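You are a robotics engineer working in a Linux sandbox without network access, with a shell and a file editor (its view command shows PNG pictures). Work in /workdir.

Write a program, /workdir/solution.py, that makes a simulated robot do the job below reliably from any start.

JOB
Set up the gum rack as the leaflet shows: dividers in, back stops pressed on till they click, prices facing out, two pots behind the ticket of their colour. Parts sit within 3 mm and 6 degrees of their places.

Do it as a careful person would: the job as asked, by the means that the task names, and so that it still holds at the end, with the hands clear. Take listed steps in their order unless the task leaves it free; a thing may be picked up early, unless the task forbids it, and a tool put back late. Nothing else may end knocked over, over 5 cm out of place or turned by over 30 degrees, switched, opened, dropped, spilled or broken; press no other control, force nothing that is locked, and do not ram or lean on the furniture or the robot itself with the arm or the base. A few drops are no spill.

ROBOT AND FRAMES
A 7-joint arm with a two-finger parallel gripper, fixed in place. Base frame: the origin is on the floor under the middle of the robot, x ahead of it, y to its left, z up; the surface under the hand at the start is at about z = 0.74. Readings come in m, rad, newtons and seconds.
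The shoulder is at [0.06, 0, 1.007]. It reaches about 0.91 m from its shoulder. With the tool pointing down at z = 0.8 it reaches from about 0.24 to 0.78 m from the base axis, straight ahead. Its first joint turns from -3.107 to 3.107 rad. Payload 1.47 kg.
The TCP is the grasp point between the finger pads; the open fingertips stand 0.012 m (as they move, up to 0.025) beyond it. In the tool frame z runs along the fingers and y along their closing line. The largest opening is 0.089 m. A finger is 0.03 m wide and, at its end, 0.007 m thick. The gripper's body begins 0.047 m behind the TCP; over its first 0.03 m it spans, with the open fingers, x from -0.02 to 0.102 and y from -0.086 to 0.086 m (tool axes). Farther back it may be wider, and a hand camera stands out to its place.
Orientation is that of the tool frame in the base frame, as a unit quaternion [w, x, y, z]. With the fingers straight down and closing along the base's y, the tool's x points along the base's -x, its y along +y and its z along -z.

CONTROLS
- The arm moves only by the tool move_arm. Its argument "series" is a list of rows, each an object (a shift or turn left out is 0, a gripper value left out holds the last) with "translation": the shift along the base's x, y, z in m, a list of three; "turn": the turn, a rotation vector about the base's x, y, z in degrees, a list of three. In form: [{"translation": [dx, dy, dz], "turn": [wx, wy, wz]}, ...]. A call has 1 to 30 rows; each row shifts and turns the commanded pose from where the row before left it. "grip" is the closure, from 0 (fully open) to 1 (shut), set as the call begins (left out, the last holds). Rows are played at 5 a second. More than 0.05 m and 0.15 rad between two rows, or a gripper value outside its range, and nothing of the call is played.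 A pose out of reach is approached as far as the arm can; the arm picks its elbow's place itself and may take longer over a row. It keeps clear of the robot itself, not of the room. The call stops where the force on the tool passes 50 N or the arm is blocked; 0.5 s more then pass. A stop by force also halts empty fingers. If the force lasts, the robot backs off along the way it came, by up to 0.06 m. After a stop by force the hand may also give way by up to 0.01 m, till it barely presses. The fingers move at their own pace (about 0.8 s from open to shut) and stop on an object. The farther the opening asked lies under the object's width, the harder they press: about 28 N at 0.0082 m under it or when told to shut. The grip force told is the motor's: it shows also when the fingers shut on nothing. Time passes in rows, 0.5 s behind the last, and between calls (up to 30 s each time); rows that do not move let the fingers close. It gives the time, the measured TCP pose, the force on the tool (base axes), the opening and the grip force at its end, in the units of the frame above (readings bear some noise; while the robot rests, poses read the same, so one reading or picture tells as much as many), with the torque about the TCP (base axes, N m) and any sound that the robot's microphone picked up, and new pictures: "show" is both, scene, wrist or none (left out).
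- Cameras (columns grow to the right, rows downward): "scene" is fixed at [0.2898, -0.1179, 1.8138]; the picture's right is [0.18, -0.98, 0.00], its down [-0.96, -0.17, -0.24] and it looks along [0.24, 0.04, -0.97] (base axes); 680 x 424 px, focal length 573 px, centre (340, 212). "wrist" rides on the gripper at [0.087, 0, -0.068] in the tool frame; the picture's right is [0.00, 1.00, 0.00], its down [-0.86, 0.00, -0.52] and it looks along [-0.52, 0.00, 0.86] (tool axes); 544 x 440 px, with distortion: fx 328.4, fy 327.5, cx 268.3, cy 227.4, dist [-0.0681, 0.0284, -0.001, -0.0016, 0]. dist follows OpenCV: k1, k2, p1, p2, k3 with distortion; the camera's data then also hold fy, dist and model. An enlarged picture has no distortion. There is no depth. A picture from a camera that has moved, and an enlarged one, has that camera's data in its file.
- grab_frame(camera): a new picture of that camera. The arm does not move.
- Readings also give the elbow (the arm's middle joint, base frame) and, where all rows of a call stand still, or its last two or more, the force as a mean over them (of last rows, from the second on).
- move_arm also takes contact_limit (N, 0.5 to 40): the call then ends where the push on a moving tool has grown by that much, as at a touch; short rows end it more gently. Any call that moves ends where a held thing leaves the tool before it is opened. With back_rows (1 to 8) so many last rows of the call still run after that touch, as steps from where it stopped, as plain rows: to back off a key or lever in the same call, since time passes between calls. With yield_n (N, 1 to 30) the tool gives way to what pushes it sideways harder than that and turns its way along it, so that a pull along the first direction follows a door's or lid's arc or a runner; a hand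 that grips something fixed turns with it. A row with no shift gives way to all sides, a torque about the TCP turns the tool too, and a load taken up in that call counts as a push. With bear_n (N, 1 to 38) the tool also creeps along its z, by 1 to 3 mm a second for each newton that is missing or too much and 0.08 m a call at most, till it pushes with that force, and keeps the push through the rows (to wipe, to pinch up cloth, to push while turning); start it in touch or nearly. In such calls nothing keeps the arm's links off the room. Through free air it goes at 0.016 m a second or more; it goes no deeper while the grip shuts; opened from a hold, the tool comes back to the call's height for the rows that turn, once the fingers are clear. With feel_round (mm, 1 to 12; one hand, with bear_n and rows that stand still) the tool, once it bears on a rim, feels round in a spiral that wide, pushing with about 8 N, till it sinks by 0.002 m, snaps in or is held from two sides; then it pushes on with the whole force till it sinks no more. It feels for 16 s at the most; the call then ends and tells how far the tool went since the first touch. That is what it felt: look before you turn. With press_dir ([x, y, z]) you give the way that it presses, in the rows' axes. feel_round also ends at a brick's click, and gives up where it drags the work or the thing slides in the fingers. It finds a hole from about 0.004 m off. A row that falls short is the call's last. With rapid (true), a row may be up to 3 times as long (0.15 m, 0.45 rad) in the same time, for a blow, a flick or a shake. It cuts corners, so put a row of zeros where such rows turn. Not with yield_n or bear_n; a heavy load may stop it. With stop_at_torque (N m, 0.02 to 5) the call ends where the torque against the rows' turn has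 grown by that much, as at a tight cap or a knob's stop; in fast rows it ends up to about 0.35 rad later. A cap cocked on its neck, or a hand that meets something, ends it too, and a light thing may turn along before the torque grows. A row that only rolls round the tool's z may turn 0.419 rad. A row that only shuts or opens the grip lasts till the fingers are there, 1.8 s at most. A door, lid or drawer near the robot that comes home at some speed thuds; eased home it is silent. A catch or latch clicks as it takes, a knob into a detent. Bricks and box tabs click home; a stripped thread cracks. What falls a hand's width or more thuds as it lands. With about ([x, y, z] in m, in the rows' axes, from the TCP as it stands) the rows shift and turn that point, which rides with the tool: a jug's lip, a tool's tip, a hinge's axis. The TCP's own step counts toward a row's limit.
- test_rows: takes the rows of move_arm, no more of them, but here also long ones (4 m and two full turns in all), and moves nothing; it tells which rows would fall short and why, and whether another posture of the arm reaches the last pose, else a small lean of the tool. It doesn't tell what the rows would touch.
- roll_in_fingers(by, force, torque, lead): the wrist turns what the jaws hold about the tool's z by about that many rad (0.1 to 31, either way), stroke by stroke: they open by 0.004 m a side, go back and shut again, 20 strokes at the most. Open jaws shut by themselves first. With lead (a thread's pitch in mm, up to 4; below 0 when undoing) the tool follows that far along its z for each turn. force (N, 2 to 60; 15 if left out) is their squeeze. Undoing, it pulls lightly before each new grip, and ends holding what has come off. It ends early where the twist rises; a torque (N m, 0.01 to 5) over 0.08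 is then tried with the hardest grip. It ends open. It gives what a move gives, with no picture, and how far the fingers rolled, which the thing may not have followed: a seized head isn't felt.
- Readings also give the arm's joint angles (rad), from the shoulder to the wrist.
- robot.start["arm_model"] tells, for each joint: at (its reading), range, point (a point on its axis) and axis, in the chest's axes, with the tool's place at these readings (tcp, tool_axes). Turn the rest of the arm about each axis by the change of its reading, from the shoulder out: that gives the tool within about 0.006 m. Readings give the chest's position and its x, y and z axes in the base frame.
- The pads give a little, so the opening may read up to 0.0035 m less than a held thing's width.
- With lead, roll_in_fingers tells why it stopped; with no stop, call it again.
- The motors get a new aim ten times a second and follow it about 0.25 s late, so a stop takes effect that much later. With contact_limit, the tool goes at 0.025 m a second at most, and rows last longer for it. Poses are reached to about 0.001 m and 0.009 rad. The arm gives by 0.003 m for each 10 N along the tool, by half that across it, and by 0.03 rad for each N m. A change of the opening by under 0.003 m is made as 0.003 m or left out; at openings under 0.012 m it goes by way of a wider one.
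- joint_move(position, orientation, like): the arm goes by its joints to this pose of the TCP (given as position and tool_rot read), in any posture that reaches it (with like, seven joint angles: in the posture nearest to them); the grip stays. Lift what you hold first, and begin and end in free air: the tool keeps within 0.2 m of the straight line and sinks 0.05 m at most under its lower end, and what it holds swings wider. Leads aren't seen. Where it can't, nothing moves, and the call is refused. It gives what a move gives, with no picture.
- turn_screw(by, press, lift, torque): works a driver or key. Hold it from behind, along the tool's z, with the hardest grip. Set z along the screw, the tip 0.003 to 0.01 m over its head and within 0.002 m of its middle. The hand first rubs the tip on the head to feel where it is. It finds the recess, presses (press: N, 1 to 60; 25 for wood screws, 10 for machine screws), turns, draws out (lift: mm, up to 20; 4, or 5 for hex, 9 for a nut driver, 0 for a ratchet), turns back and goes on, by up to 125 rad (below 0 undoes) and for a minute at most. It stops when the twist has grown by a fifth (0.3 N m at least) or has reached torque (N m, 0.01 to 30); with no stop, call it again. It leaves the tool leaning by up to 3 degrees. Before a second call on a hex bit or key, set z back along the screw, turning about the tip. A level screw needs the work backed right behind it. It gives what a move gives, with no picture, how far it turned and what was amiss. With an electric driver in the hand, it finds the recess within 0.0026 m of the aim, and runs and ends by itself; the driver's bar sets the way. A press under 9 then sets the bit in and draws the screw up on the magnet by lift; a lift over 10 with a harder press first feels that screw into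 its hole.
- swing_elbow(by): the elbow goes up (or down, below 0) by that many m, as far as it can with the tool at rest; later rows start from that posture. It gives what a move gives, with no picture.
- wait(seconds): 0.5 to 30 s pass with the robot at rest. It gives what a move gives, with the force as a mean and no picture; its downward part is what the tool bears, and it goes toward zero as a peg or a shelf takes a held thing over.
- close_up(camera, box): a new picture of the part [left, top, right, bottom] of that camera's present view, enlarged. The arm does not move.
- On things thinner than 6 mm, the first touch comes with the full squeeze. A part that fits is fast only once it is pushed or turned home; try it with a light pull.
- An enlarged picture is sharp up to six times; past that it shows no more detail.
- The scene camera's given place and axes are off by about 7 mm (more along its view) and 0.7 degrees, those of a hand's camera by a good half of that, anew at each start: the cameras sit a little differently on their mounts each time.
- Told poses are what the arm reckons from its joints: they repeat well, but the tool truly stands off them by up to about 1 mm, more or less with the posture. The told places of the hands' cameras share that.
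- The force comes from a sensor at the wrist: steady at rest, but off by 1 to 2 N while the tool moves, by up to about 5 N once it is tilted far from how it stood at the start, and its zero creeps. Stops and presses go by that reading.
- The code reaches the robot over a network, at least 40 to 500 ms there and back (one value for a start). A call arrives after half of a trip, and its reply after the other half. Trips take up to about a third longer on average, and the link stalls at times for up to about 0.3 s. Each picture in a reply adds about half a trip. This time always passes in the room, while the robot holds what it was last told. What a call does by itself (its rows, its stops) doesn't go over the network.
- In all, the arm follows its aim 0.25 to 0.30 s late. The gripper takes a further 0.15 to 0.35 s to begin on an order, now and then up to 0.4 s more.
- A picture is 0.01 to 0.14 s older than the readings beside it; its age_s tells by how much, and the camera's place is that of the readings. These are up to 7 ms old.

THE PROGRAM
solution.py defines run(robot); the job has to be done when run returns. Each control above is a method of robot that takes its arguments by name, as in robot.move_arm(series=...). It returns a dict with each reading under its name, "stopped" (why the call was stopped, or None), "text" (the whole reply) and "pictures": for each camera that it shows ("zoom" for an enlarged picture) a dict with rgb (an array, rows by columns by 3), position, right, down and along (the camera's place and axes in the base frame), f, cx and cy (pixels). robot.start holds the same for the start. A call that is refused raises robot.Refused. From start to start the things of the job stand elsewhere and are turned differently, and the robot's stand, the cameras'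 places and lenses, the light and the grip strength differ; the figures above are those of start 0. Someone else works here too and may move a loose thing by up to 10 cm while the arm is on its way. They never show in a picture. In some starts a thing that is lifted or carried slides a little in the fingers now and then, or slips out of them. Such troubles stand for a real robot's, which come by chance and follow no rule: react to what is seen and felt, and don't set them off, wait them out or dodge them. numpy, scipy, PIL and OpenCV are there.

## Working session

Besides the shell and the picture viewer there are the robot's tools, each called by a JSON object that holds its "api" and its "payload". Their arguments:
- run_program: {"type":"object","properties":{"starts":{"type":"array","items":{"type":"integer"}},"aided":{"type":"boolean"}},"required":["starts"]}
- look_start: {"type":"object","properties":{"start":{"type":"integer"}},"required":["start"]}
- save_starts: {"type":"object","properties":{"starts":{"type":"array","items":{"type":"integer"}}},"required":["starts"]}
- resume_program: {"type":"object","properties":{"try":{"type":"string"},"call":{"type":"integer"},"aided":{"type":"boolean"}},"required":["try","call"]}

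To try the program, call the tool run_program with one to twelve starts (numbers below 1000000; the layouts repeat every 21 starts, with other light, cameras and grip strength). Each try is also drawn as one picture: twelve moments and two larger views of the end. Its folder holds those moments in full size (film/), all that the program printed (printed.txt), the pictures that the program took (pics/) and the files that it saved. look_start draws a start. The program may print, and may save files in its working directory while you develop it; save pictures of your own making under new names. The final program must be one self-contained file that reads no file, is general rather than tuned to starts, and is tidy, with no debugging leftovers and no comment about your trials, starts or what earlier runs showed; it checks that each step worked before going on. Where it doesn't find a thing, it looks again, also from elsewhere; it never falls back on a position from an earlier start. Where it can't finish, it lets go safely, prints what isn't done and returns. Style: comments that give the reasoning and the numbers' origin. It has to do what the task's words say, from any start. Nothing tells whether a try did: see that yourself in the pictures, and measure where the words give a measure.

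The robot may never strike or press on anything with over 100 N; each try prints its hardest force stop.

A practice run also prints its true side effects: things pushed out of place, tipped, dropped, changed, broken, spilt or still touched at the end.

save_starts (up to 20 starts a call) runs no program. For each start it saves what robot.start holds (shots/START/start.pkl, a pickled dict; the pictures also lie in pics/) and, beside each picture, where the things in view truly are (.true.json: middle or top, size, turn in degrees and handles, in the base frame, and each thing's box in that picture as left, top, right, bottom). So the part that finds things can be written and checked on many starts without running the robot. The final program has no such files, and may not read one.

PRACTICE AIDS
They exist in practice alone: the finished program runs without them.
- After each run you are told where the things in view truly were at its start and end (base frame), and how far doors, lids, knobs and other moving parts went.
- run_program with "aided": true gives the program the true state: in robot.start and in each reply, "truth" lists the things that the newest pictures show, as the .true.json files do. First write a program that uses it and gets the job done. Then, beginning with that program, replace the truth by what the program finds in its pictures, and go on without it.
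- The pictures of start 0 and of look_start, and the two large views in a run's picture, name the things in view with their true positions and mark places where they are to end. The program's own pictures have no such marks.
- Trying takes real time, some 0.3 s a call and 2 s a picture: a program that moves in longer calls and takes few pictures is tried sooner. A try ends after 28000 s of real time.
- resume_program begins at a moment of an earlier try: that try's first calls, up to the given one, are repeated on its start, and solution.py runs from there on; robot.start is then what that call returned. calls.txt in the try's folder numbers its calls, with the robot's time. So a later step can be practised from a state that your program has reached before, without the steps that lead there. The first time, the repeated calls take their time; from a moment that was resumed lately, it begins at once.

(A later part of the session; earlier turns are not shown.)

```bash
cd /workdir/dev && cat p1_shapes.py
```

```text
"""Sets up the gum rack: dividers, back stops, price tickets, then two rows of pots.

The slots leave only 0.6 mm a side, less than the hand camera's mounting error and the
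arm's step. So the program calibrates the camera on the deck and the fingers, and before
each part goes in it measures the part in the fingers and the deck in the same picture.
Parts are found by their colours and then measured by laying their outlines on the edges.

Lengths are metres, except in the shapes, which are millimetres measured in close-ups.
"""
import contextlib
import copy
import functools
import itertools
from dataclasses import dataclass, replace

import cv2
import numpy as np
from numpy.linalg import inv, norm
from scipy.spatial import ConvexHull
from scipy.spatial.transform import Rotation

MM = 1e-3
DEG = np.pi / 180


class Trouble(Exception):
    """A step cannot be finished."""


# ---------------------------------------------------------------- poses (4 x 4 matrices)

def pose(place=(0, 0, 0), axes=np.eye(3)):
    result = np.eye(4)
    result[:3, :3], result[:3, 3] = axes, place
    return result


def twist(six):
    """The pose given by a shift and a rotation vector."""
    return pose(six[:3], cv2.Rodrigues(np.array(six[3:], float))[0])


def untwist(frame):
    return np.r_[frame[:3, 3], Rotation.from_matrix(frame[:3, :3]).as_rotvec()]


def flat(x, y, z=0.0, yaw=0.0):
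    return twist([x, y, z, 0, 0, yaw])


def tipped(x=0, y=0, z=0):
    """A turn given as a rotation vector in degrees."""
    return twist(np.array([0, 0, 0, x, y, z]) * DEG)


def raised(frame, height):
    return flat(0, 0, height) @ frame


def apply(frame, points):
    return np.asarray(points) @ frame[:3, :3].T + frame[:3, 3]


def unit(vectors):
    return vectors / np.maximum(norm(vectors, axis=-1, keepdims=True), 1e-12)


def wrap(angle):
    return (angle + np.pi) % (2 * np.pi) - np.pi


def yaw_of(frame):
    return np.arctan2(frame[1, 0], frame[0, 0])


def tilt_of(frame):
    """The angle between a frame's z and the upright."""
    return np.arccos(np.clip(frame[2, 2], -1, 1))


def apart(one, other):
    """Level distance between two poses."""
    return norm(one[:2, 3] - other[:2, 3])


def hand(place, heading, lean=0.0):
    """Tool pose, fingers down, camera towards `heading`; `lean` swings the tips that way."""
    return flat(*place, heading) @ twist([0, 0, 0, np.pi, 0, 0]) @ twist([0, 0, 0, 0, lean, 0])


# ---------------------------------------------------------------- shapes

OTHER, TABLE, DARK, WHITE, WOOD, ORANGE, MINT, PEACH, BLUEBERRY, UNSEEN = range(10)
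FLAVOURS = {MINT: "mint", PEACH: "peach", BLUEBERRY: "blueberry"}


class Piece:
    """Points along edges, each with the edge's way and the normals of its two faces."""

    def __init__(self, edges, colour=OTHER, corners=None, planes=None, radius=0.0):
        self.colour, self.corners, self.planes, self.radius = colour, corners, planes, radius
        rows = []
        for start, end, left, right in edges:
            count = int(np.clip(norm(end - start) / (1.5 * MM), 3, 50))
            rows += [(start + (end - start) * (i + 0.5) / count, unit(end - start), left, right)
                     for i in range(count)]
        self.points, self.ways, self.left, self.right = np.array(rows).transpose(1, 0, 2)

    def moved(self, frame):
        new, axes = copy.copy(self), frame[:3, :3].T
        new.points = apply(frame, self.points)
        new.ways, new.left, new.right = self.ways @ axes, self.left @ axes, self.right @ axes
        if self.corners is not None:
            new.corners, new.planes = apply(frame, self.corners), self.planes @ inv(frame)
        return new

    def hides(self, points, eye, margin):
        """Which of the lines from the points to the eye pass through this piece."""
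        if self.planes is None:
            return np.zeros(len(points), bool)
        normals = self.planes[:, :3].T
        rate = (eye - points) @ normals
        cut = (self.radius + margin - points @ normals - self.planes[:, 3]) / (rate + 1e-12)
        enter = np.where(rate < 0, cut, 0).max(axis=1, initial=0)
        return enter < np.where(rate >= 0, cut, 1).min(axis=1, initial=1)


def solid(corners, colour, radius=0.0):
    """The convex body round the corners, grown by `radius` (which rounds its edges)."""
    corners = np.array(corners, float) * MM
    hull = ConvexHull(corners)
    normals, edges = hull.equations[:, :3], []
    for face, neighbours in enumerate(hull.neighbors):
        for k, other in enumerate(neighbours):
            if other > face and normals[face] @ normals[other] < 0.99999:
                edges.append((*corners[np.delete(hull.simplices[face], k)],
                              normals[face], normals[other]))
    return Piece(edges, colour, corners, np.unique(hull.equations.round(7), axis=0), radius * MM)


def block(xs, ys, zs, colour, radius=0.0):
    spans = [(min(span) + radius, max(span) - radius) for span in (xs, ys, zs)]
    return solid(list(itertools.product(*spans)), colour, radius)


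def turned(profile, colour):
    """A round body from (radius, height) pairs."""
    angles = np.arange(0, 360, 10) * DEG
    return solid([(r * np.cos(a), r * np.sin(a), z) for r, z in profile for a in angles], colour)


def drawn(path, normal=(0, 0, 1)):
    """A line on a face, such as the rim of a slot."""
    path, normal = np.array(path, float) * MM, np.array(normal, float)
    return Piece([(a, b, normal, -normal) for a, b in zip(path, path[1:])])


def rim(x, half, y_from, y_to, z, closed=True):
    path = [(x - half, y_from, z), (x - half, y_to, z), (x + half, y_to, z), (x + half, y_from, z)]
    return drawn(path + path[:1] * closed)


def moved(shape, frame):
    return [piece.moved(frame) for piece in shape]


def bodies(shape):
    """The pieces that are not mere lines."""
    return [piece for piece in shape if piece.corners is not None]


def corners_of(shape):
    return np.vstack([piece.corners for piece in bodies(shape)])


def middle_of(shape):
    """The middle of the box round a shape."""
    corners = corners_of(shape)
    return (corners.min(axis=0) + corners.max(axis=0)) / 2


def heights(shape, frame):
    """The z of a shape's lowest and of its highest point."""
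    spans = [apply(frame, piece.corners)[:, 2] + sign * piece.radius
             for piece in bodies(shape) for sign in (-1, 1)]
    return min(map(np.min, spans)), max(map(np.max, spans))


def gap(shape, points):
    """About how near the points come to the shape; below 0 if one is inside."""
    return min(((piece.planes[:, :3] @ points.T + piece.planes[:, 3:]).max(axis=0).min(initial=1)
                - piece.radius for piece in bodies(shape)), default=1)


def edge_points(shape, spacing):
    """Points along a shape's edges, thinned out to about this spacing."""
    points = np.vstack([piece.points for piece in bodies(shape)])
    return points[np.unique((points / spacing).round(), axis=0, return_index=True)[1]]


class Clutter:
    """What stands on the table, for telling how much room a move leaves."""

    def __init__(self, pieces):
        self.pieces, self.points = pieces, edge_points(pieces, 3 * MM)
        self.lows = np.array([piece.corners.min(axis=0) for piece in pieces])
        self.highs = np.array([piece.corners.max(axis=0) for piece in pieces])

    def room(self, shape, frame, enough=6 * MM):
        """How far a shape at this pose stays from it all, counted up to `enough`."""
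        room = enough
        for piece in bodies(shape):
            corners = apply(frame, piece.corners)
            low, high = corners.min(axis=0) - enough, corners.max(axis=0) + enough
            near = np.flatnonzero(((self.lows < high) & (self.highs > low)).all(axis=1))
            if len(near):
                points = self.points[((self.points > low) & (self.points < high)).all(axis=1)]
                room = min(room, gap([piece], apply(inv(frame), points)),
                           gap([self.pieces[i] for i in near], corners))
        return room


# Every shape has its origin in the middle of its underside. The deck's front is towards -y.
LANES = (-62, 0, 62)
NOTCHES = (-93, -31, 31, 93)
FLOOR, STUD_TOP, RAIL_TOP = 10, 18, 24.1
SEAT = 11.3                 # the height at which parts come to rest on the deck, by touch
DECK = ([block((-103.9, 103.9), (-96.45, 96.45), (0, FLOOR), DARK),
         block((-103.9, 103.9), (-96.45, -72.7), (FLOOR, RAIL_TOP), DARK),
         block((-103.9, 103.9), (77.6, 96.45), (FLOOR, RAIL_TOP), DARK)]
        + [block((x - 3.95, x + 3.95), (46.6, 64.45), (FLOOR, STUD_TOP), WHITE) for x in LANES]
        + [rim(x, 23.7, -90.1, -84.95, RAIL_TOP) for x in LANES]
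        + [rim(x, 2.6, *ys, RAIL_TOP, closed=False)
           for x in NOTCHES for ys in ((-72.7, -81.3), (77.6, 86.25))])

# Flat parts lie along x, and the fingers close on them along y.
DIVIDER = [solid([(side * x, y, z) for side in (-1, 1) for y in (-1.7, 1.7)
                  for x, z in [(82.65, 0.3)] + [(71.15 + 11.5 * np.cos(a), 32.2 + 11.5 * np.sin(a))
                                                for a in np.linspace(0, np.pi / 2, 5)]],
                 WHITE, 0.3)]
BACK_STOP = ([block((-22, 22), (-20.5, -15.55), (0, 62), ORANGE, 1.5),
              block((-21.9, 21.9), (-15.55, 20.4), (0, 11), ORANGE, 0.3),
              rim(0, 4.6, -7, 12, 11)]
             + [solid([(side * x, y, z) for x in (17.7, 20.5)
                       for y, z in ((-15.55, 11), (14.2, 11), (-15.55, 35.7))], ORANGE)
                for side in (-1, 1)])
TICKETS = {colour: [block((-23, 23), (-2, 2), (0, 48), colour, 0.8)]   # price towards -y
           for colour in (*FLAVOURS, OTHER)}
POTS = {colour: [turned([(23.5, 0), (25.2, 2), (25.2, 10)], WHITE),
                 turned([(25.35, 10), (25.35, 49)], colour),
                 turned([(25.2, 49), (25.2, 52.3), (23, 55.8), (17.3, 64)], WHITE),
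                 turned([(17.3, 64), (17.3, 79.4), (16.3, 80.4)], colour)] for colour in FLAVOURS}

LABEL_HALF, LABEL_FOOT, LABEL_TOP = 20, 17, 45                         # a ticket's price label

# The wooden stands in which dividers and tickets come, and their slots (12 mm deep).
DIVIDER_STAND = [block((-92.2, 92.2), (-67.2, 67.2), (0, 22.4), WOOD, 0.5)]
DIVIDER_SLOTS = [flat(0, y * MM, 10 * MM) for y in (-51, -17, 17, 51)]
TICKET_STAND = [block((-35, 35), (-70, 70), (0, 22.3), WOOD, 0.5)]
TICKET_SLOTS = [flat(0, y * MM, 10 * MM) for y in (-48, 0, 48)]

# The leaflet: an A3 card that leans back by 30 degrees, origin in the middle of its foot.
# All under and behind it counts as solid.
LEAFLET_LEAN = 30 * DEG
LEAFLET = [solid([(x, y, z) for x in (-210, 210)
                  for y, z in ((0, 0), (150, 260), (300, 260), (300, 0))], WHITE)]


def finger_reach(opening):
    """How far the tips stand beyond the TCP: the linkage swings them along an arc."""
    return 24.2 * MM - 2.6 * (opening - 18 * MM) ** 2


def finger_shape(opening):
    """Fingers, their thicker roots and the knuckles, in the tool frame, a little too large."""
    gap, tip = opening / 2 / MM, finger_reach(opening) / MM
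    return [block((-depth, depth), (side * inner, side * outer), (tip - back, tip - front), DARK)
            for side in (-1, 1)
            for depth, inner, outer, front, back in ((16, gap, gap + 6.5, 0, 45),
                                                     (14, gap, gap + 12, 16, 45),
                                                     (21, gap - 3, gap + 22, 35, 75))]


# The tip and the outer edge of each shut finger, on the side that faces the camera.
SHUT_FINGERS = [drawn([(15, side * y, z) for y, z in path], (1, 0, 0))
                for side in (-1, 1) for path in (((1.5, 23.4), (5.6, 23.4)), ((6, 22.4), (6, 9)))]
# The gripper's body, its camera and the arm's last link, as the robot's description bounds them.
HAND_BODY = [block((-25, 25), (-86, 86), (-77, -47), DARK),
             block((0, 105), (-35, 35), (-125, -47), DARK),
             solid([(50 * np.cos(a), 50 * np.sin(a), z)
                    for a in np.arange(0, 360, 30) * DEG for z in (-77, -300)], DARK)]
```

```bash
cd /workdir/dev && cat p2_vision.py; cat build.py ev.sh sum.sh
```

```text
# ---------------------------------------------------------------- pictures

# Pictures are scaled until the blue table top has this colour, which undoes light and cast.
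TABLE_COLOUR = np.array([100.0, 130.0, 160.0])
# Label: ranges of hue (degrees), saturation and value after that scaling. Later ones win.
COLOURS = {TABLE: ((195, 225), (0.24, 0.53), (0.2, 2)),
           WHITE: ((0, 360), (0, 0.2), (0.45, 2)),
           DARK: ((0, 360), (0, 0.26), (0, 0.43)),
           WOOD: ((24, 50), (0.18, 0.56), (0.15, 2)),
           ORANGE: ((5, 29), (0.48, 1), (0.15, 2)),
           MINT: ((90, 176), (0.33, 1), (0.12, 2)),
           PEACH: ((312, 359), (0.27, 1), (0.2, 2)),
           BLUEBERRY: ((208, 240), (0.53, 1), (0.2, 2))}


def table_gain(rgb):
    """The factors that give the table its set colour; None if too little of it shows."""
    hue, saturation, _ = cv2.split(cv2.cvtColor(rgb.astype(np.float32), cv2.COLOR_RGB2HSV))
    table = (hue > 185) & (hue < 235) & (saturation > 0.22) & (saturation < 0.55)
    if table.mean() < 0.08:
        return None
    pixels = rgb[table]
    lit = pixels[pixels[:, 2] >= np.percentile(pixels[:, 2], 30)]
    return TABLE_COLOUR / np.median(lit, axis=0)


class View:
    """A picture of the hand camera, with the tool's pose and opening when it was taken."""

    def __init__(self, picture, tool, opening, mount, gain, load=()):
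        self.tool, self.opening, self.camera = tool, opening, tool @ mount
        self.focal = np.array([picture["f"], picture.get("fy") or picture["f"]])
        self.middle = np.array([picture["cx"], picture["cy"]])
        self.lens = picture.get("dist")
        rgb = picture["rgb"].astype(np.float32)
        self.size = np.array(rgb.shape[1::-1])
        # The root evens out the noise, so that edges on the black deck count as well.
        self.tones = cv2.GaussianBlur(np.sqrt(rgb * gain.astype(np.float32) + 4), (0, 0), 0.7)
        hsv = cv2.cvtColor(np.maximum(self.tones ** 2 - 4, 0) / 255, cv2.COLOR_RGB2HSV)
        self.labels = np.zeros(rgb.shape[:2], np.uint8)
        for label, ranges in COLOURS.items():
            low, high = np.array(ranges, float).T
            self.labels[cv2.inRange(hsv, low, high) > 0] = label
        # What is in the way in front of the camera, in the tool frame, and where that shows.
        self.in_hand = finger_shape(opening) + list(load)
        self.blanked = self.blank(self.labels, moved(self.in_hand, tool))
        self.rgb, self.picture, self.gain = picture["rgb"], picture, gain  #DBG

    @property
    def eye(self):
        return self.camera[:3, 3]

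    def pixels(self, points):
        """Where points given in the camera's frame show."""
        ray = np.clip(points[..., :2] / np.maximum(points[..., 2:], 1e-3), -1.5, 1.5)
        if self.lens is not None:
            k1, k2, p1, p2, k3 = self.lens
            x, y = ray[..., 0], ray[..., 1]
            r = x * x + y * y
            scale = 1 + r * (k1 + r * (k2 + r * k3))
            ray = np.stack([x * scale + 2 * p1 * x * y + p2 * (r + 2 * x * x),
                            y * scale + p1 * (r + 2 * y * y) + 2 * p2 * x * y], axis=-1)
        return ray * self.focal + self.middle

    def blank(self, labels, shape):
        """A copy of the labels with UNSEEN wherever a shape in the base frame shows."""
        labels, to_camera = labels.copy(), inv(self.camera)
        for piece in bodies(shape):
            points = apply(to_camera, np.vstack([piece.corners, piece.points]))
            points = points[points[:, 2] > 0.01]
            if len(points):
                hull = cv2.convexHull(self.pixels(points).round().astype(np.int32))
                cv2.fillConvexPoly(labels, hull, UNSEEN)
                cv2.polylines(labels, [hull], True, UNSEEN, 7)
        return labels

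    def labels_at(self, points, ignoring=()):
        """The colour labels at points in the base frame; UNSEEN behind the hand, and where
        the pieces to be ignored show."""
        labels = self.blank(self.blanked, ignoring)
        spots = self.pixels(apply(inv(self.camera), points)).round().astype(int)
        inside = ((spots >= 0) & (spots < self.size)).all(axis=-1)
        spots = np.clip(spots, 0, self.size - 1)
        return np.where(inside, labels[spots[..., 1], spots[..., 0]], UNSEEN).astype(np.uint8)


def sample(image, spots, method):
    spots = spots.astype(np.float32)
    return cv2.remap(image, spots[..., 0], spots[..., 1], method, borderMode=cv2.BORDER_REPLICATE)


# ---------------------------------------------------------------- measuring by edges

GLANCING = 0.45


class Sight:
    """A shape in a view. place(x) is its pose in the camera's frame for the unknowns x;
    covers are pieces in the shape's own frame that may hide some of it."""

    def __init__(self, view, shape, place, covers=()):
        self.view, self.shape, self.place, self.covers = view, shape, place, list(covers)

    def outline(self, eye):
        """Visible outline points, the edges' ways, the ways out and the colours within."""
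        found = []
        for piece in self.shape:
            sight = unit(eye - piece.points)
            # Seen at a glancing angle the deck's black sides mirror the table, and so vanish.
            least = GLANCING if piece.colour == DARK else 0
            left, right = ((normals * sight).sum(axis=1) > least
                           for normals in (piece.left, piece.right))
            edge = left != right
            out = unit(np.cross(piece.ways, sight))
            out[((piece.left + piece.right) * out).sum(axis=1) < 0] *= -1
            points, ways, out = (a[edge] for a in (piece.points + piece.radius * out, piece.ways, out))
            # A drawn line lies on a face, so it is tested from just in front of that.
            probes = points + unit(eye - points) * (MM if piece.planes is None else 0)
            seen = np.ones(len(points), bool)
            for others, margin in ((self.shape, 0.2 * MM), (self.covers, 1.2 * MM)):
                for other in others:
                    if other is not piece:
                        seen[seen] = ~other.hides(probes[seen], eye, margin)
            found.append((points[seen], ways[seen], out[seen], np.full(seen.sum(), piece.colour)))
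        return [np.concatenate(column) for column in zip(*found)]

    def match(self, x, slack):
        """Looks across the outline, up to `slack` to each side, for the picture's edges."""
        view, place = self.view, self.place(x)
        points, ways, out, colours = self.outline(inv(place)[:3, 3])
        spots = view.pixels(apply(place, points))
        keep = ((spots > 5) & (spots < view.size - 6)).all(axis=1)
        points, ways, out, colours, spots = (a[keep] for a in (points, ways, out, colours, spots))
        self.points, self.edges, self.across = points, spots, np.zeros_like(spots)
        self.clear, self.scale, self.reach = np.zeros(len(points), bool), 1.0, 2.0
        if not len(points):
            return
        along = unit(view.pixels(apply(place, points + 1e-4 * ways)) - spots)
        across = along[:, ::-1] * (1, -1)
        across[((view.pixels(apply(place, points + 1e-4 * out)) - spots) * across).sum(axis=1) < 0] *= -1
        self.scale = view.focal[0] / np.median(apply(place, points)[:, 2])      # pixels a metre
        self.reach = np.clip(slack * self.scale, 2, 40)
        steps = np.arange(-np.ceil(self.reach) - 3, np.ceil(self.reach) + 3.1, 0.5)
        lines = spots[:, None] + steps[:, None] * across[:, None]
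        tones = np.mean([sample(view.tones, lines + k * along[:, None], cv2.INTER_CUBIC)
                         for k in range(-2, 3)], axis=0)
        slope = norm(tones[:, 6:-4] - tones[:, 4:-6], axis=2)
        # An edge with the piece's colour inside and another outside is the likelier one.
        own = sample(view.labels, lines, cv2.INTER_NEAREST) == colours[:, None]
        likely = np.where(colours[:, None] == OTHER, 1, 0.25 + 0.75 * (own[:, :-10] & ~own[:, 10:]))
        steps = steps[5:-5]
        peaks = (slope[:, 1:-1] >= slope[:, :-2]) & (slope[:, 1:-1] > slope[:, 2:])
        worth = peaks * (slope * likely * np.exp(-0.5 * (steps / self.reach) ** 2))[:, 1:-1]
        best, rows = worth.argmax(axis=1) + 1, np.arange(len(points))
        before, top, after = (slope[rows, best + k] for k in (-1, 0, 1))
        offset = steps[best] + 0.25 * (before - after) / np.minimum(before - 2 * top + after, -1e-9)
        self.clear = (top > 0.25) & (worth.max(axis=1) > 0)       # 0.25: above the grain
        self.edges = spots + np.where(self.clear, offset, 0)[:, None] * across
        self.across = across

    def misses(self, x):
        spots = self.view.pixels(apply(self.place(x), self.points))
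        return ((spots - self.edges) * self.across).sum(axis=1)

    def agreement(self, x):
        """The share of the outline that lies on an edge; 0 if next to none is in view."""
        near = np.abs(self.misses(x)) < max(1.0, 0.3 * MM * self.scale)
        return (near & self.clear).mean() if len(near) >= 20 else 0.0


def fit(sights, spread, slack, swell=0.0):
    """The unknowns (expected to be 0, give or take `spread`) that lay the outlines on the
    edges. The search narrows from `slack` down to 0.3 mm. An outline may show wider or
    narrower all round by about `swell`, which would otherwise be taken for depth."""
    spread = np.array(spread, float)
    x, free = np.zeros(len(spread)), np.eye(len(spread))
    for reach in np.geomspace(slack, 0.3 * MM, 6):
        for sight in sights:
            sight.match(x, reach)
        for _ in range(3):
            normal, pull = free.copy(), -x / spread
            for sight in sights:
                miss = sight.misses(x)
                rates = np.array([sight.misses(x + 1e-5 * step) - miss for step in free]).T
                rates *= spread / 1e-5
                # Neighbouring points err together, so each counts as if 1.2 pixels unsure.
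                weight = sight.clear / (1 + (miss / max(0.5, sight.reach / 4)) ** 2) / 1.2 ** 2
                share = weight / (weight.sum() + 1 / ((swell * sight.scale) ** 2 + 1e-12))
                weighted = (rates - share @ rates).T * weight
                normal += weighted @ rates
                pull -= weighted @ miss
            x = x + np.linalg.solve(normal, pull) * spread
    return x


def measure(views, shape, guess, spread, slack, covers=(), about=None, swell=0.0):
    """Refines a shape's pose and returns it with its agreement. `spread` tells how far it
    may shift and turn in the frame `about`, by default its own. All is in the base frame."""
    about = guess if about is None else about
    lowest = heights(shape, guess)[0]       # what it merely stands on cannot hide it
    covers = [piece for piece in bodies(covers) if piece.corners[:, 2].max() > lowest + 3 * MM]
    shape, sights = moved(shape, inv(about) @ guess), []
    for view in views:
        start = inv(view.camera) @ about
        sights.append(Sight(view, shape, lambda x, start=start: start @ twist(x),
                            moved(moved(view.in_hand, view.tool) + covers, inv(about))))
    x = fit(sights, spread, slack, swell)
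    counts = np.array([len(sight.points) for sight in sights]) + 1e-9
    agreement = np.average([sight.agreement(x) for sight in sights], weights=counts)
    dbg_fit(sights, x, agreement)  #DBG
    return about @ twist(x) @ inv(about) @ guess, agreement


# ---------------------------------------------------------------- finding by colours

class Plan:
    """A view's colour labels thrown on to the table plane, as if seen straight down."""

    def __init__(self, view, level, middle=None, half=0.5, cell=2 * MM, ignoring=()):
        self.eye, self.level, self.cell = view.eye, level, cell
        self.corner = (view.eye[:2] if middle is None else np.asarray(middle)) - half
        ticks = np.arange(0, 2 * half, cell)
        xs, ys = np.meshgrid(self.corner[0] + ticks, self.corner[1] + ticks)
        self.labels = view.labels_at(np.dstack([xs, ys, np.full_like(xs, level)]), ignoring)

    def cells(self, points):
        """Where points above the table show in the plan."""
        stretch = (self.eye[2] - self.level) / np.maximum(self.eye[2] - points[..., 2:], 0.02)
        return (self.eye[:2] + (points[..., :2] - self.eye[:2]) * stretch - self.corner) / self.cell

    def place(self, cell, height):
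        """The x, y of the point at this height over the table that shows in the cell."""
        shrink = 1 - height / (self.eye[2] - self.level)
        return self.eye[:2] + (self.corner + np.asarray(cell) * self.cell - self.eye[:2]) * shrink

    def slide(self, shape, frame, reach):
        """Paints the shape and slides it by up to `reach`: (best score, pose there).
        Each colour scores where it is painted and counts against it just round that."""
        pieces = sorted(bodies(shape), key=lambda piece: (piece.corners @ frame[2, :3]).max())
        outlines = [self.cells(apply(frame, piece.corners)) for piece in pieces]
        low = np.floor(np.vstack(outlines).min(axis=0)).astype(int) - 5
        size = np.ceil(np.vstack(outlines).max(axis=0)).astype(int) + 6 - low
        if size.max() > 600:
            return -1.0, frame
        painted = np.full(size[::-1], UNSEEN, np.uint8)
        for piece, outline in zip(pieces, outlines):
            hull = cv2.convexHull(((outline - low) * 16).round().astype(np.int32))
            cv2.fillConvexPoly(painted, hull, piece.colour, shift=4)
        reach = int(np.ceil(reach / self.cell))
        window = cv2.warpAffine(self.labels, np.c_[np.eye(2), reach - low], tuple(size + 2 * reach),
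                                flags=cv2.INTER_NEAREST, borderValue=UNSEEN)
        score = total = 0.0
        for colour in set(np.unique(painted)) - {OTHER, UNSEEN}:
            own = (painted == colour).astype(np.float32)
            ring = cv2.dilate(own, np.ones((7, 7), np.uint8)) * (1 - own) * (painted != OTHER)
            share = np.sqrt(own.sum())          # so that small marks like the studs count too
            seen = ((window == colour) + 0.4 * (window == UNSEEN)).astype(np.float32)
            kernel = (own / own.sum() - 0.7 * ring / max(ring.sum(), 1)).astype(np.float32)
            score, total = score + share * cv2.matchTemplate(seen, kernel, cv2.TM_CCORR), total + share
        _, best, _, spot = cv2.minMaxLoc(score / total)
        height = apply(frame, np.vstack([p.corners for p in pieces]).mean(axis=0))[2] - self.level
        shift = self.place(np.array(spot) - reach, height) - self.place((0, 0), height)
        return best, flat(*shift) @ frame

    def refine(self, shape, frame, turns, reach):
        """(score, pose) near `frame`, for each of the few best turns about the upright.
        Squarish things look much alike from several sides, so the edges decide later."""
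        def spun(start, angle):
            return flat(*start[:3, 3], angle) @ pose(axes=start[:3, :3])

        tried = [self.slide(shape, spun(frame, angle), reach) for angle in turns]
        scores = np.array([score for score, _ in tried])
        peaks = (scores >= np.roll(scores, 1)) & (scores >= np.roll(scores, -1)) & (scores > 0.6 * scores.max())
        found = []
        for score, frame in sorted(itertools.compress(tried, peaks), key=lambda item: -item[0])[:4]:
            for step in (4 * DEG, 1.5 * DEG) if score > 0.2 and len(turns) > 1 else ():
                score, frame = max((self.slide(shape, spun(frame, k * step), 8 * MM) for k in range(-2, 3)),
                                   key=lambda item: item[0])
            found.append((score, frame))
        return found

    def find(self, shape, colour, size, height, turns):
        """(score, pose) wherever a shape may be. It is about `size` across, and its main
        `colour` is centred `height` over the table."""
        width = int(size / self.cell) | 1
        density = cv2.GaussianBlur((self.labels == colour).astype(np.float32), (0, 0), width / 4)
        found = []
        for _ in range(14):
            _, peak, _, spot = cv2.minMaxLoc(density)
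            if peak < 0.22:
                break
            cv2.circle(density, spot, int(0.8 * width), 0, -1)
            found += self.refine(shape, flat(*self.place(spot, height), self.level), turns, 0.45 * size)
        return [item for item in found if item[0] > 0.35]

    def patches(self, colour, bridge):
        """The x, y of each patch of a colour on the table, after bridging gaps such as print.
        The least area is that of a ticket seen edge on."""
        kernel = np.ones((int(bridge / self.cell) | 1,) * 2, np.uint8)
        mask = cv2.morphologyEx((self.labels == colour).astype(np.uint8), cv2.MORPH_CLOSE, kernel)
        table = cv2.morphologyEx((self.labels == TABLE).astype(np.uint8), cv2.MORPH_OPEN,
                                 np.ones((5, 5)))
        if not table.any():
            return []
        self.labels[mask > 0] = colour
        top = cv2.convexHull(cv2.findNonZero(table))
        _, _, stats, middles = cv2.connectedComponentsWithStats(mask)
        return [self.corner + middle * self.cell
                for area, middle in zip(stats[1:, cv2.CC_STAT_AREA], middles[1:])
                if area * self.cell ** 2 > 150 * MM ** 2
                and cv2.pointPolygonTest(top, tuple(middle), False) > 0]


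def crossing(plans, points):
    """Where the lines from the plans' eyes through the points come nearest to each other,
    and by how much they miss. A slight pull towards the points copes with parallel lines."""
    across = [np.eye(3) * 1.001 - np.outer(*[unit(point - plan.eye)] * 2)
              for plan, point in zip(plans, points)]
    place = np.linalg.solve(sum(across), sum(a @ point for a, point in zip(across, points)))
    return place, np.mean([norm(a @ (place - point)) for a, point in zip(across, points)])


# Ways to lie, 20 to 30 degrees apart; they include lying on each side of a box.
ATTITUDES = [tipped(z=yaw) @ tipped(y=pitch) @ tipped(x=roll) for yaw in range(0, 360, 20)
             for pitch in range(-90, 91, 30) for roll in range(0, 360 if abs(pitch) < 90 else 1, 30)]


def attitudes(plans, shape, centre):
    """Yields (score, pose), likeliest first, for a shape that lies anyhow near `centre`."""
    middle, corners = middle_of(shape), corners_of(shape)

    def tried(turn, centre, reach):
        slid = [plan.slide(shape, pose(centre) @ turn @ pose(-middle), reach) for plan in plans]
        centre, miss = crossing(plans, [apply(frame, middle) for _, frame in slid])
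        sunk = plans[0].level - centre[2] - apply(turn, corners - middle)[:, 2].min()
        return np.mean([score for score, _ in slid]) - 15 * miss - 10 * max(0, sunk), turn, centre

    # Turns that give the same set of corners look the same, and are tried once.
    turns = {np.sort((apply(turn, corners - middle) @ (1, 2.7, 7.3) / MM).round()).tobytes(): turn
             for turn in ATTITUDES}
    # A part that is perched higher looks larger, so the first round serves to find its height.
    for _ in range(2):
        ranked = sorted((tried(turn, centre, 24 * MM) for turn in turns.values()),
                        key=lambda item: -item[0])[:50]
        centre = np.mean([place for _, _, place in ranked], axis=0)
    for best in ranked:
        for angle in (8, 8, 4, 2):
            for step in np.vstack([np.eye(3), -np.eye(3)]) * angle:
                best = max(best, tried(tipped(*step) @ best[1], best[2], 8 * MM),
                           key=lambda item: item[0])
        yield best[0], pose(best[2]) @ best[1] @ pose(-middle)


def distinct(scored, spacing):
    """Of (score, pose) pairs closer together than `spacing`, only the best."""
    kept = []
    for item in sorted(scored, key=lambda item: -item[0]):
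        if all(apart(item[1], other[1]) > spacing for other in kept):
            kept.append(item)
    return kept


def find_leaflet(views, level):
    """The leaflet's pose (y away from the robot) and the length of foot that was seen.
    Its foot is the longest straight border between a large white patch and the table."""
    border = []
    for view in views:
        plan = Plan(view, level)
        white = cv2.morphologyEx((plan.labels == WHITE).astype(np.uint8), cv2.MORPH_CLOSE, np.ones((5, 5)))
        white = cv2.morphologyEx(white, cv2.MORPH_OPEN, np.ones((5, 5)))
        _, patches, stats, _ = cv2.connectedComponentsWithStats(white)
        large = (white > 0) & (stats[patches, cv2.CC_STAT_AREA] * plan.cell ** 2 > 0.008)
        inner = cv2.erode(large.astype(np.uint8), np.ones((3, 3))) > 0
        by_table = cv2.dilate((plan.labels == TABLE).astype(np.uint8), np.ones((7, 7))) > 0
        rows, columns = np.nonzero(large & ~inner & by_table)
        border.append(plan.corner + np.c_[columns, rows] * plan.cell)
    border = np.vstack(border)
    border = border[norm(border, axis=1) < 1.2]
    best = np.zeros((0, 2))
    for first, second in np.random.default_rng(0).choice(border, (400, 2)) if len(border) else []:
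        normal = unit((second - first)[::-1] * (1, -1))
        if norm(second - first) > 0.08 and abs(normal @ unit(first + second)) > 0.6:
            on_line = border[np.abs((border - first) @ normal) < 5 * MM]
            best = max(best, on_line, key=len)
    if len(best) < 50:
        return None, 0.0
    middle = best.mean(axis=0)
    way = np.linalg.svd(best - middle, full_matrices=False)[2][0]
    way *= np.sign(way[0] * middle[1] - way[1] * middle[0])
    low, high = np.percentile((best - middle) @ way, (0.5, 99.5))
    return flat(*(middle + way * (low + high) / 2), level, np.arctan2(way[1], way[0])), high - low


def read_lanes(view, leaflet):
    """The flavours from left to right in the leaflet's last panel, the rack from above."""
    across, up = np.meshgrid(np.arange(0.1, 0.22, MM), np.arange(0.01, 0.11, MM))
    labels = view.labels_at(apply(leaflet, np.stack(
        [across, up * np.sin(LEAFLET_LEAN), up * np.cos(LEAFLET_LEAN)], axis=-1)))
    # Each flavour has two drawn caps of about 140 square mm; lanes are drawn 27 mm apart.
    if any((labels == colour).sum() < 120 for colour in FLAVOURS):
        return None
    places = {colour: np.median(across[labels == colour]) for colour in FLAVOURS}
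    order = sorted(places, key=places.get)
    gaps = np.diff([places[colour] for colour in order])
    return order if (np.abs(gaps - 27 * MM) < 7 * MM).all() else None
import sys,re
src=''.join(open(f'/workdir/dev/{n}.py').read() for n in ('p1_shapes','p2_vision','p3_arm','p4_parts','p5_scene','p6_job'))
if 'final' in sys.argv:
    src=''.join(l for l in src.splitlines(True) if not l.rstrip().endswith('#DBG'))
else:
    src+=open('/workdir/dev/dbg.py').read()
open('/workdir/solution.py','w').write(src)
compile(src,'solution.py','exec'); print(len(src.splitlines()),'lines')
#!/bin/bash
for d in "$@"; do echo "== $d"; grep -n '^PUSH\|^DRAG\|^FOUND\|^put\|TROUBLE\|^take\|FORCED\|DONE\|gripped' $d/log.txt | sed 's/blueberry/bb/; s/back stop/stop/; s/-0\.0/0/g; s/\.0\b//g; s/\.00\b//g' | cut -c1-${W:-150}; done
#!/bin/bash
for d in "$@"; do echo; echo "== $d $(grep -h calibrated $d/log.txt | tail -1| cut -c12-80)"; grep "^take\|  down\|^DONE\|truth-seat\|TROUBLE\|  felt\|  deck\|pressed\|^put\|SLID\|DECK MOVED\|^CONFIRM\|^FOUND\|^HUNT\|FORCED\|MOVED\|GONE" $d/log.txt | sed 's/stopped in row.*got//' | awk '/^take/{printf " |%s%s:",substr($2,1,1) ($3~/^</?"":substr($3,1,1)),($NF>3?int($NF+.5):"")} /^  down/{printf " %.1f",$2} /  felt/{printf " FELT%.1f",$2} /pressed/{if($4!="")printf " p%s",$3; else if ($3==38) printf " NOSNAP"} /^put/{if($2!="deck"||$NF>20)printf " REST-%s/%d",$2,$NF} /SLID/{printf " SLID%s,%s,%s/%s",$2,$4,$6,$8} /DECK MOVED/{printf " DECKMOVED"} /visit.*(MOVED|GONE)/{printf " [%s]",$0} /^  deck/{if($NF<0.6)printf " d%s",$NF} /^CONFIRM/{if($(NF-1)<0.75||$NF!="True")printf " C%s%s",$(NF-1),substr($NF,1,1)} /^HUNT/{printf " H"} /^FOUND/{printf " FOUND"} /FORCED/{printf " FORCED"} /^DRAG/{printf " DRAG"} /^PUSH/{printf " PUSH"} /^DONE/{sub(/DONE [a-z ]*\[/,"");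 if($1*$1+$2*$2>1.5)printf " I%.1f,%.1f",$1,$2} /truth-seat/{sub(/\[/,""); if($2*$2+$3*$3>4)printf " T%.1f,%.1f",$2,$3} /TROUBLE SLIP/{printf " SLIP"; next} /TROUBLE/{sub(/TROUBLE (the )?/,"!"); printf " %s",substr($0,1,28)}'; echo; tail -n 3 $d/printed.txt | cut -c1-200; done; echo
```

```bash
cd /workdir/dev && cat ed.py && W=130 bash ev.sh ../runs/020_start88 | head -40
```

```text
def sub(f,a,b):
    s=open(f).read(); assert s.count(a)==1,(f,a,s.count(a)); open(f,'w').write(s.replace(a,b))
def between(f,a,b,new):
    s=open(f).read(); i=s.index(a); j=s.index(b,i) if b else len(s); open(f,'w').write(s[:i]+new+s[j:])
== ../runs/020_start88
316:take mint ticket <529.7 290.6 749.5|0.8 -0.9 -101.5> grip <0 0 49.7|0 180 0> 4 0 lean 1.05
327:  gripped 4
331:FORCED DROP ticket 0.34 <560.8 152.1 893.3|-139.1 -114.1 0>
333:TROUBLE SLIP mint ticket <571.8 105.4 843.7|0.2 0.3 -101.3> 
378:FOUND mint ticket <542.9 167.5 797.4|138.7 5 2.3>
383:DRAG mint ticket <544.1 151.8 814.9|180 3.8 0> [-120 0 0]
432:FOUND mint ticket <444.8 215.1 741.4|53.7 89.3 89.3>
455:take mint ticket <444.8 215.1 741.4|53.7 89.3 89.3> grip <0 21.2 24|0 -127.3 127.3> 48 0 lean 0
466:  gripped 47.90
469:put deck <409.3 -155.2 745.4|42.1 48.1 88.7> lean 33.05
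534:FOUND mint ticket <393.5 -157.9 741.4|65.8 74.5 74.5>
540:take mint ticket <393.5 -157.9 741.4|65.8 74.5 74.5> grip <0 21.5 24|69.3 -69.3 69.3> 46 0 lean 0
552:  gripped 46.10
555:put None <361.6 -209.8 741.4|7.7 -123.6 -123.6> lean 0.22
609:FOUND mint ticket <354.2 -162.1 741.4|89.8 6.1 6.1>
631:take mint ticket <354.2 -162.1 741.4|89.8 6.1 6.1> grip <0 21.2 24|90 0 0> 48 0 lean 0
643:  gripped 47.90
646:put deck <409.4 -155.5 745.4|42.1 48.1 88.7> lean 33.01
704:FOUND mint ticket <392.9 -158.7 741.4|65.5 74.9 74.9>
709:take mint ticket <392.9 -158.7 741.4|65.5 74.9 74.9> grip <0 21.5 24|69.3 -69.3 69.3> 46 0 lean 0
721:  gripped 46.10
724:put None <361 -219 741.4|8.3 -123.3 -123.3> lean 0.11
779:FOUND mint ticket <354.5 -171 741.4|89.8 6.1 6.1>
801:take mint ticket <354.5 -171 741.4|89.8 6.1 6.1> grip <0 21.2 24|90 0 0> 48 0 lean 0
812:  gripped 47.90
815:put deck <409.6 -155.5 745.2|42.1 48.1 88.7> lean 33.04
875:FOUND mint ticket <393.7 -157.5 741.4|65.3 75.2 75.2>
881:take mint ticket <393.7 -157.5 741.4|65.3 75.2 75.2> grip <0 21.5 24|69.3 -69.3 69.3> 46 0 lean 0
893:  gripped 46.10
896:put None <362.2 -207.1 741.4|8.6 -123.1 -123.1> lean 0.11
950:FOUND mint ticket <354.8 -159.6 741.4|89.8 6.4 6.4>
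972:take mint ticket <354.8 -159.6 741.4|89.8 6.4 6.4> grip <0 21.2 24|90 0 0> 48 0 lean 0
983:  gripped 47.90
986:put deck <409.8 -155.1 745.3|42.1 48.2 88.7> lean 33.01
1055:FOUND mint ticket <393.5 -157.8 741.4|64 76.9 76.9>
1061:take mint ticket <393.5 -157.8 741.4|64 76.9 76.9> grip <0 22.6 11.9|72.9 72.9 -66.8> 46 0 lean 5
1073:  gripped 46.10
1076:put None <443.2 -331.7 741.4|11.1 -121.8 -121.8> lean 4.83
1130:FOUND mint ticket <433.2 -283.1 741.4|89.7 8 8>
```

```bash
cd /workdir/dev && sed -n 469,500p ../runs/020_start88/log.txt | grep -v "fit" | cut -c1-190
```

```text
put deck <409.3 -155.2 745.4|42.1 48.1 88.7> lean 33.05
      t 222.20 [417.60 -154.10 876.50] w 47.90 F [-0.70 0.60 0.00] j [0.25 -0.45 -0.79 2.87 0.29 0.15 0.60]  
      t 224.10 [417.80 -153.70 876.30] w 47.90 F [-0.50 0.40 0.20] j [-0.17 -0.33 -0.27 2.81 0.93 0.27 0.14]  {'out of reach, approached as far as the arm can': 'row 1'}
      t 228.50 [417.60 -153.90 796.70] w 47.90 F [-0.50 0.10 0.30] j [0.03 0.00 -0.43 2.68 1.74 0.28 -0.63]  
      t 231.40 [417.60 -153.30 785.90] w 47.90 F [-0.30 0.10 0.10] j [0.03 0.04 -0.43 2.66 1.81 0.31 -0.70]  
      t 233.10 [417.60 -153.30 781.40] w 47.90 F [-0.50 0.20 0.20] j [0.03 0.07 -0.43 2.66 1.84 0.32 -0.74]  
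      t 235.20 [417.70 -153.90 776.10] w 47.90 F [-0.90 0.40 0.60] j [0.03 0.09 -0.43 2.65 1.87 0.33 -0.77] stopped in row 6: the force on the tool changed by as much as was asked; the comma
  down -0.86 stopped in row 6: the force on the tool changed by as much as was asked; the commanded pose now lies on the row's line, as far along as the tool got [-0.05 0.34 -0.86 -0.62 0.69
  SHOT rest 2 [('mint price ticket', [0.429, -0.153, 0.759], -82.0, 123)]
      t 237.70 [418.00 -153.90 776.50] w 58.00 F [-0.10 0.40 1.30] j [0.03 0.09 -0.43 2.65 1.87 0.33 -0.76]  
      t 239.10 [417.10 -153.90 778.90] w 58.00 F [-0.30 0.50 0.40] j [0.03 0.07 -0.43 2.65 1.85 0.33 -0.75]  
  SHOT dropped 3 [('mint price ticket', [0.426, -0.154, 0.755], -82.0, 125)]
      t 242.10 [425.50 -152.10 779.50] w 58.00 F [-1.80 1.30 3.30] j [0.03 0.09 -0.42 2.63 1.86 0.32 -0.73] stopped in row 6: the force on the tool changed by as much as was asked; the comma
  SHOT stood 4 [('mint price ticket', [0.429, -0.154, 0.757], -82.0, 129)]
      t 244.10 [425.40 -152.50 779.50] w 58.00 F [-0.50 0.20 0.40] j [0.03 0.09 -0.42 2.63 1.86 0.32 -0.73]  
      t 246.10 [401.40 -155.70 816.60] w 58.00 F [-0.40 0.30 0.10] j [0.01 -0.14 -0.43 2.76 1.55 0.23 -0.47]  
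      t 247.80 [401.40 -155.60 874.20] w 58.00 F [-0.20 0.20 0.00] j [-0.19 -0.38 -0.28 2.85 0.90 0.27 0.14]  
      t 249.80 [401.10 -155.60 874.00] w 88.90 F [-0.30 0.10 0.20] j [-0.19 -0.38 -0.28 2.85 0.90 0.27 0.14]  
      t 253.30 [445.20 -169.60 984.30] w 88.90 F [-0.10 0.10 -0.20] j [-0.31 -0.17 -0.10 2.17 -0.02 1.14 0.01]  
HUNT mint ticket None [419.94 -156.22]
      t 255.80 [429.50 -160.80 935.40] w 88.90 F [-0.20 0.10 -0.40] j [-0.31 -0.19 -0.10 2.34 -0.02 0.99 0.02]  
      t 260.80 [417.40 -145.60 934.90] w 88.90 F [0.00 0.00 0.00] j [-0.08 -0.25 -0.29 2.39 -0.08 0.99 -2.00]  
      t 262.30 [417.30 -145.70 935.10] w 88.90 F [0.00 -0.10 0.10] j [-0.37 -0.24 -0.02 2.39 -0.00 0.99 -2.07]  
      t 270.10 [411.60 -163.80 935.10] w 88.90 F [-0.40 0.20 0.20] j [-0.84 -0.26 0.38 2.38 0.12 1.00 1.97]  
      t 271.30 [411.70 -163.80 935.20] w 88.90 F [-0.20 0.00 0.30] j [-0.84 -0.26 0.38 2.38 0.11 1.00 1.97]  
      t 273.10 [411.70 -163.50 935.30] w 88.90 F [-0.10 -0.20 0.10] j [-0.44 -0.24 0.00 2.39 0.00 0.99 2.06]  
  attitude <393.4 -158.3 740.9|-68.8 65.3 -61.2> 0.85 0.93 737.25
  attitude <413.1 -131.4 743.6|3.4 118.6 -118.3> 0.86 0.65 737.62
```

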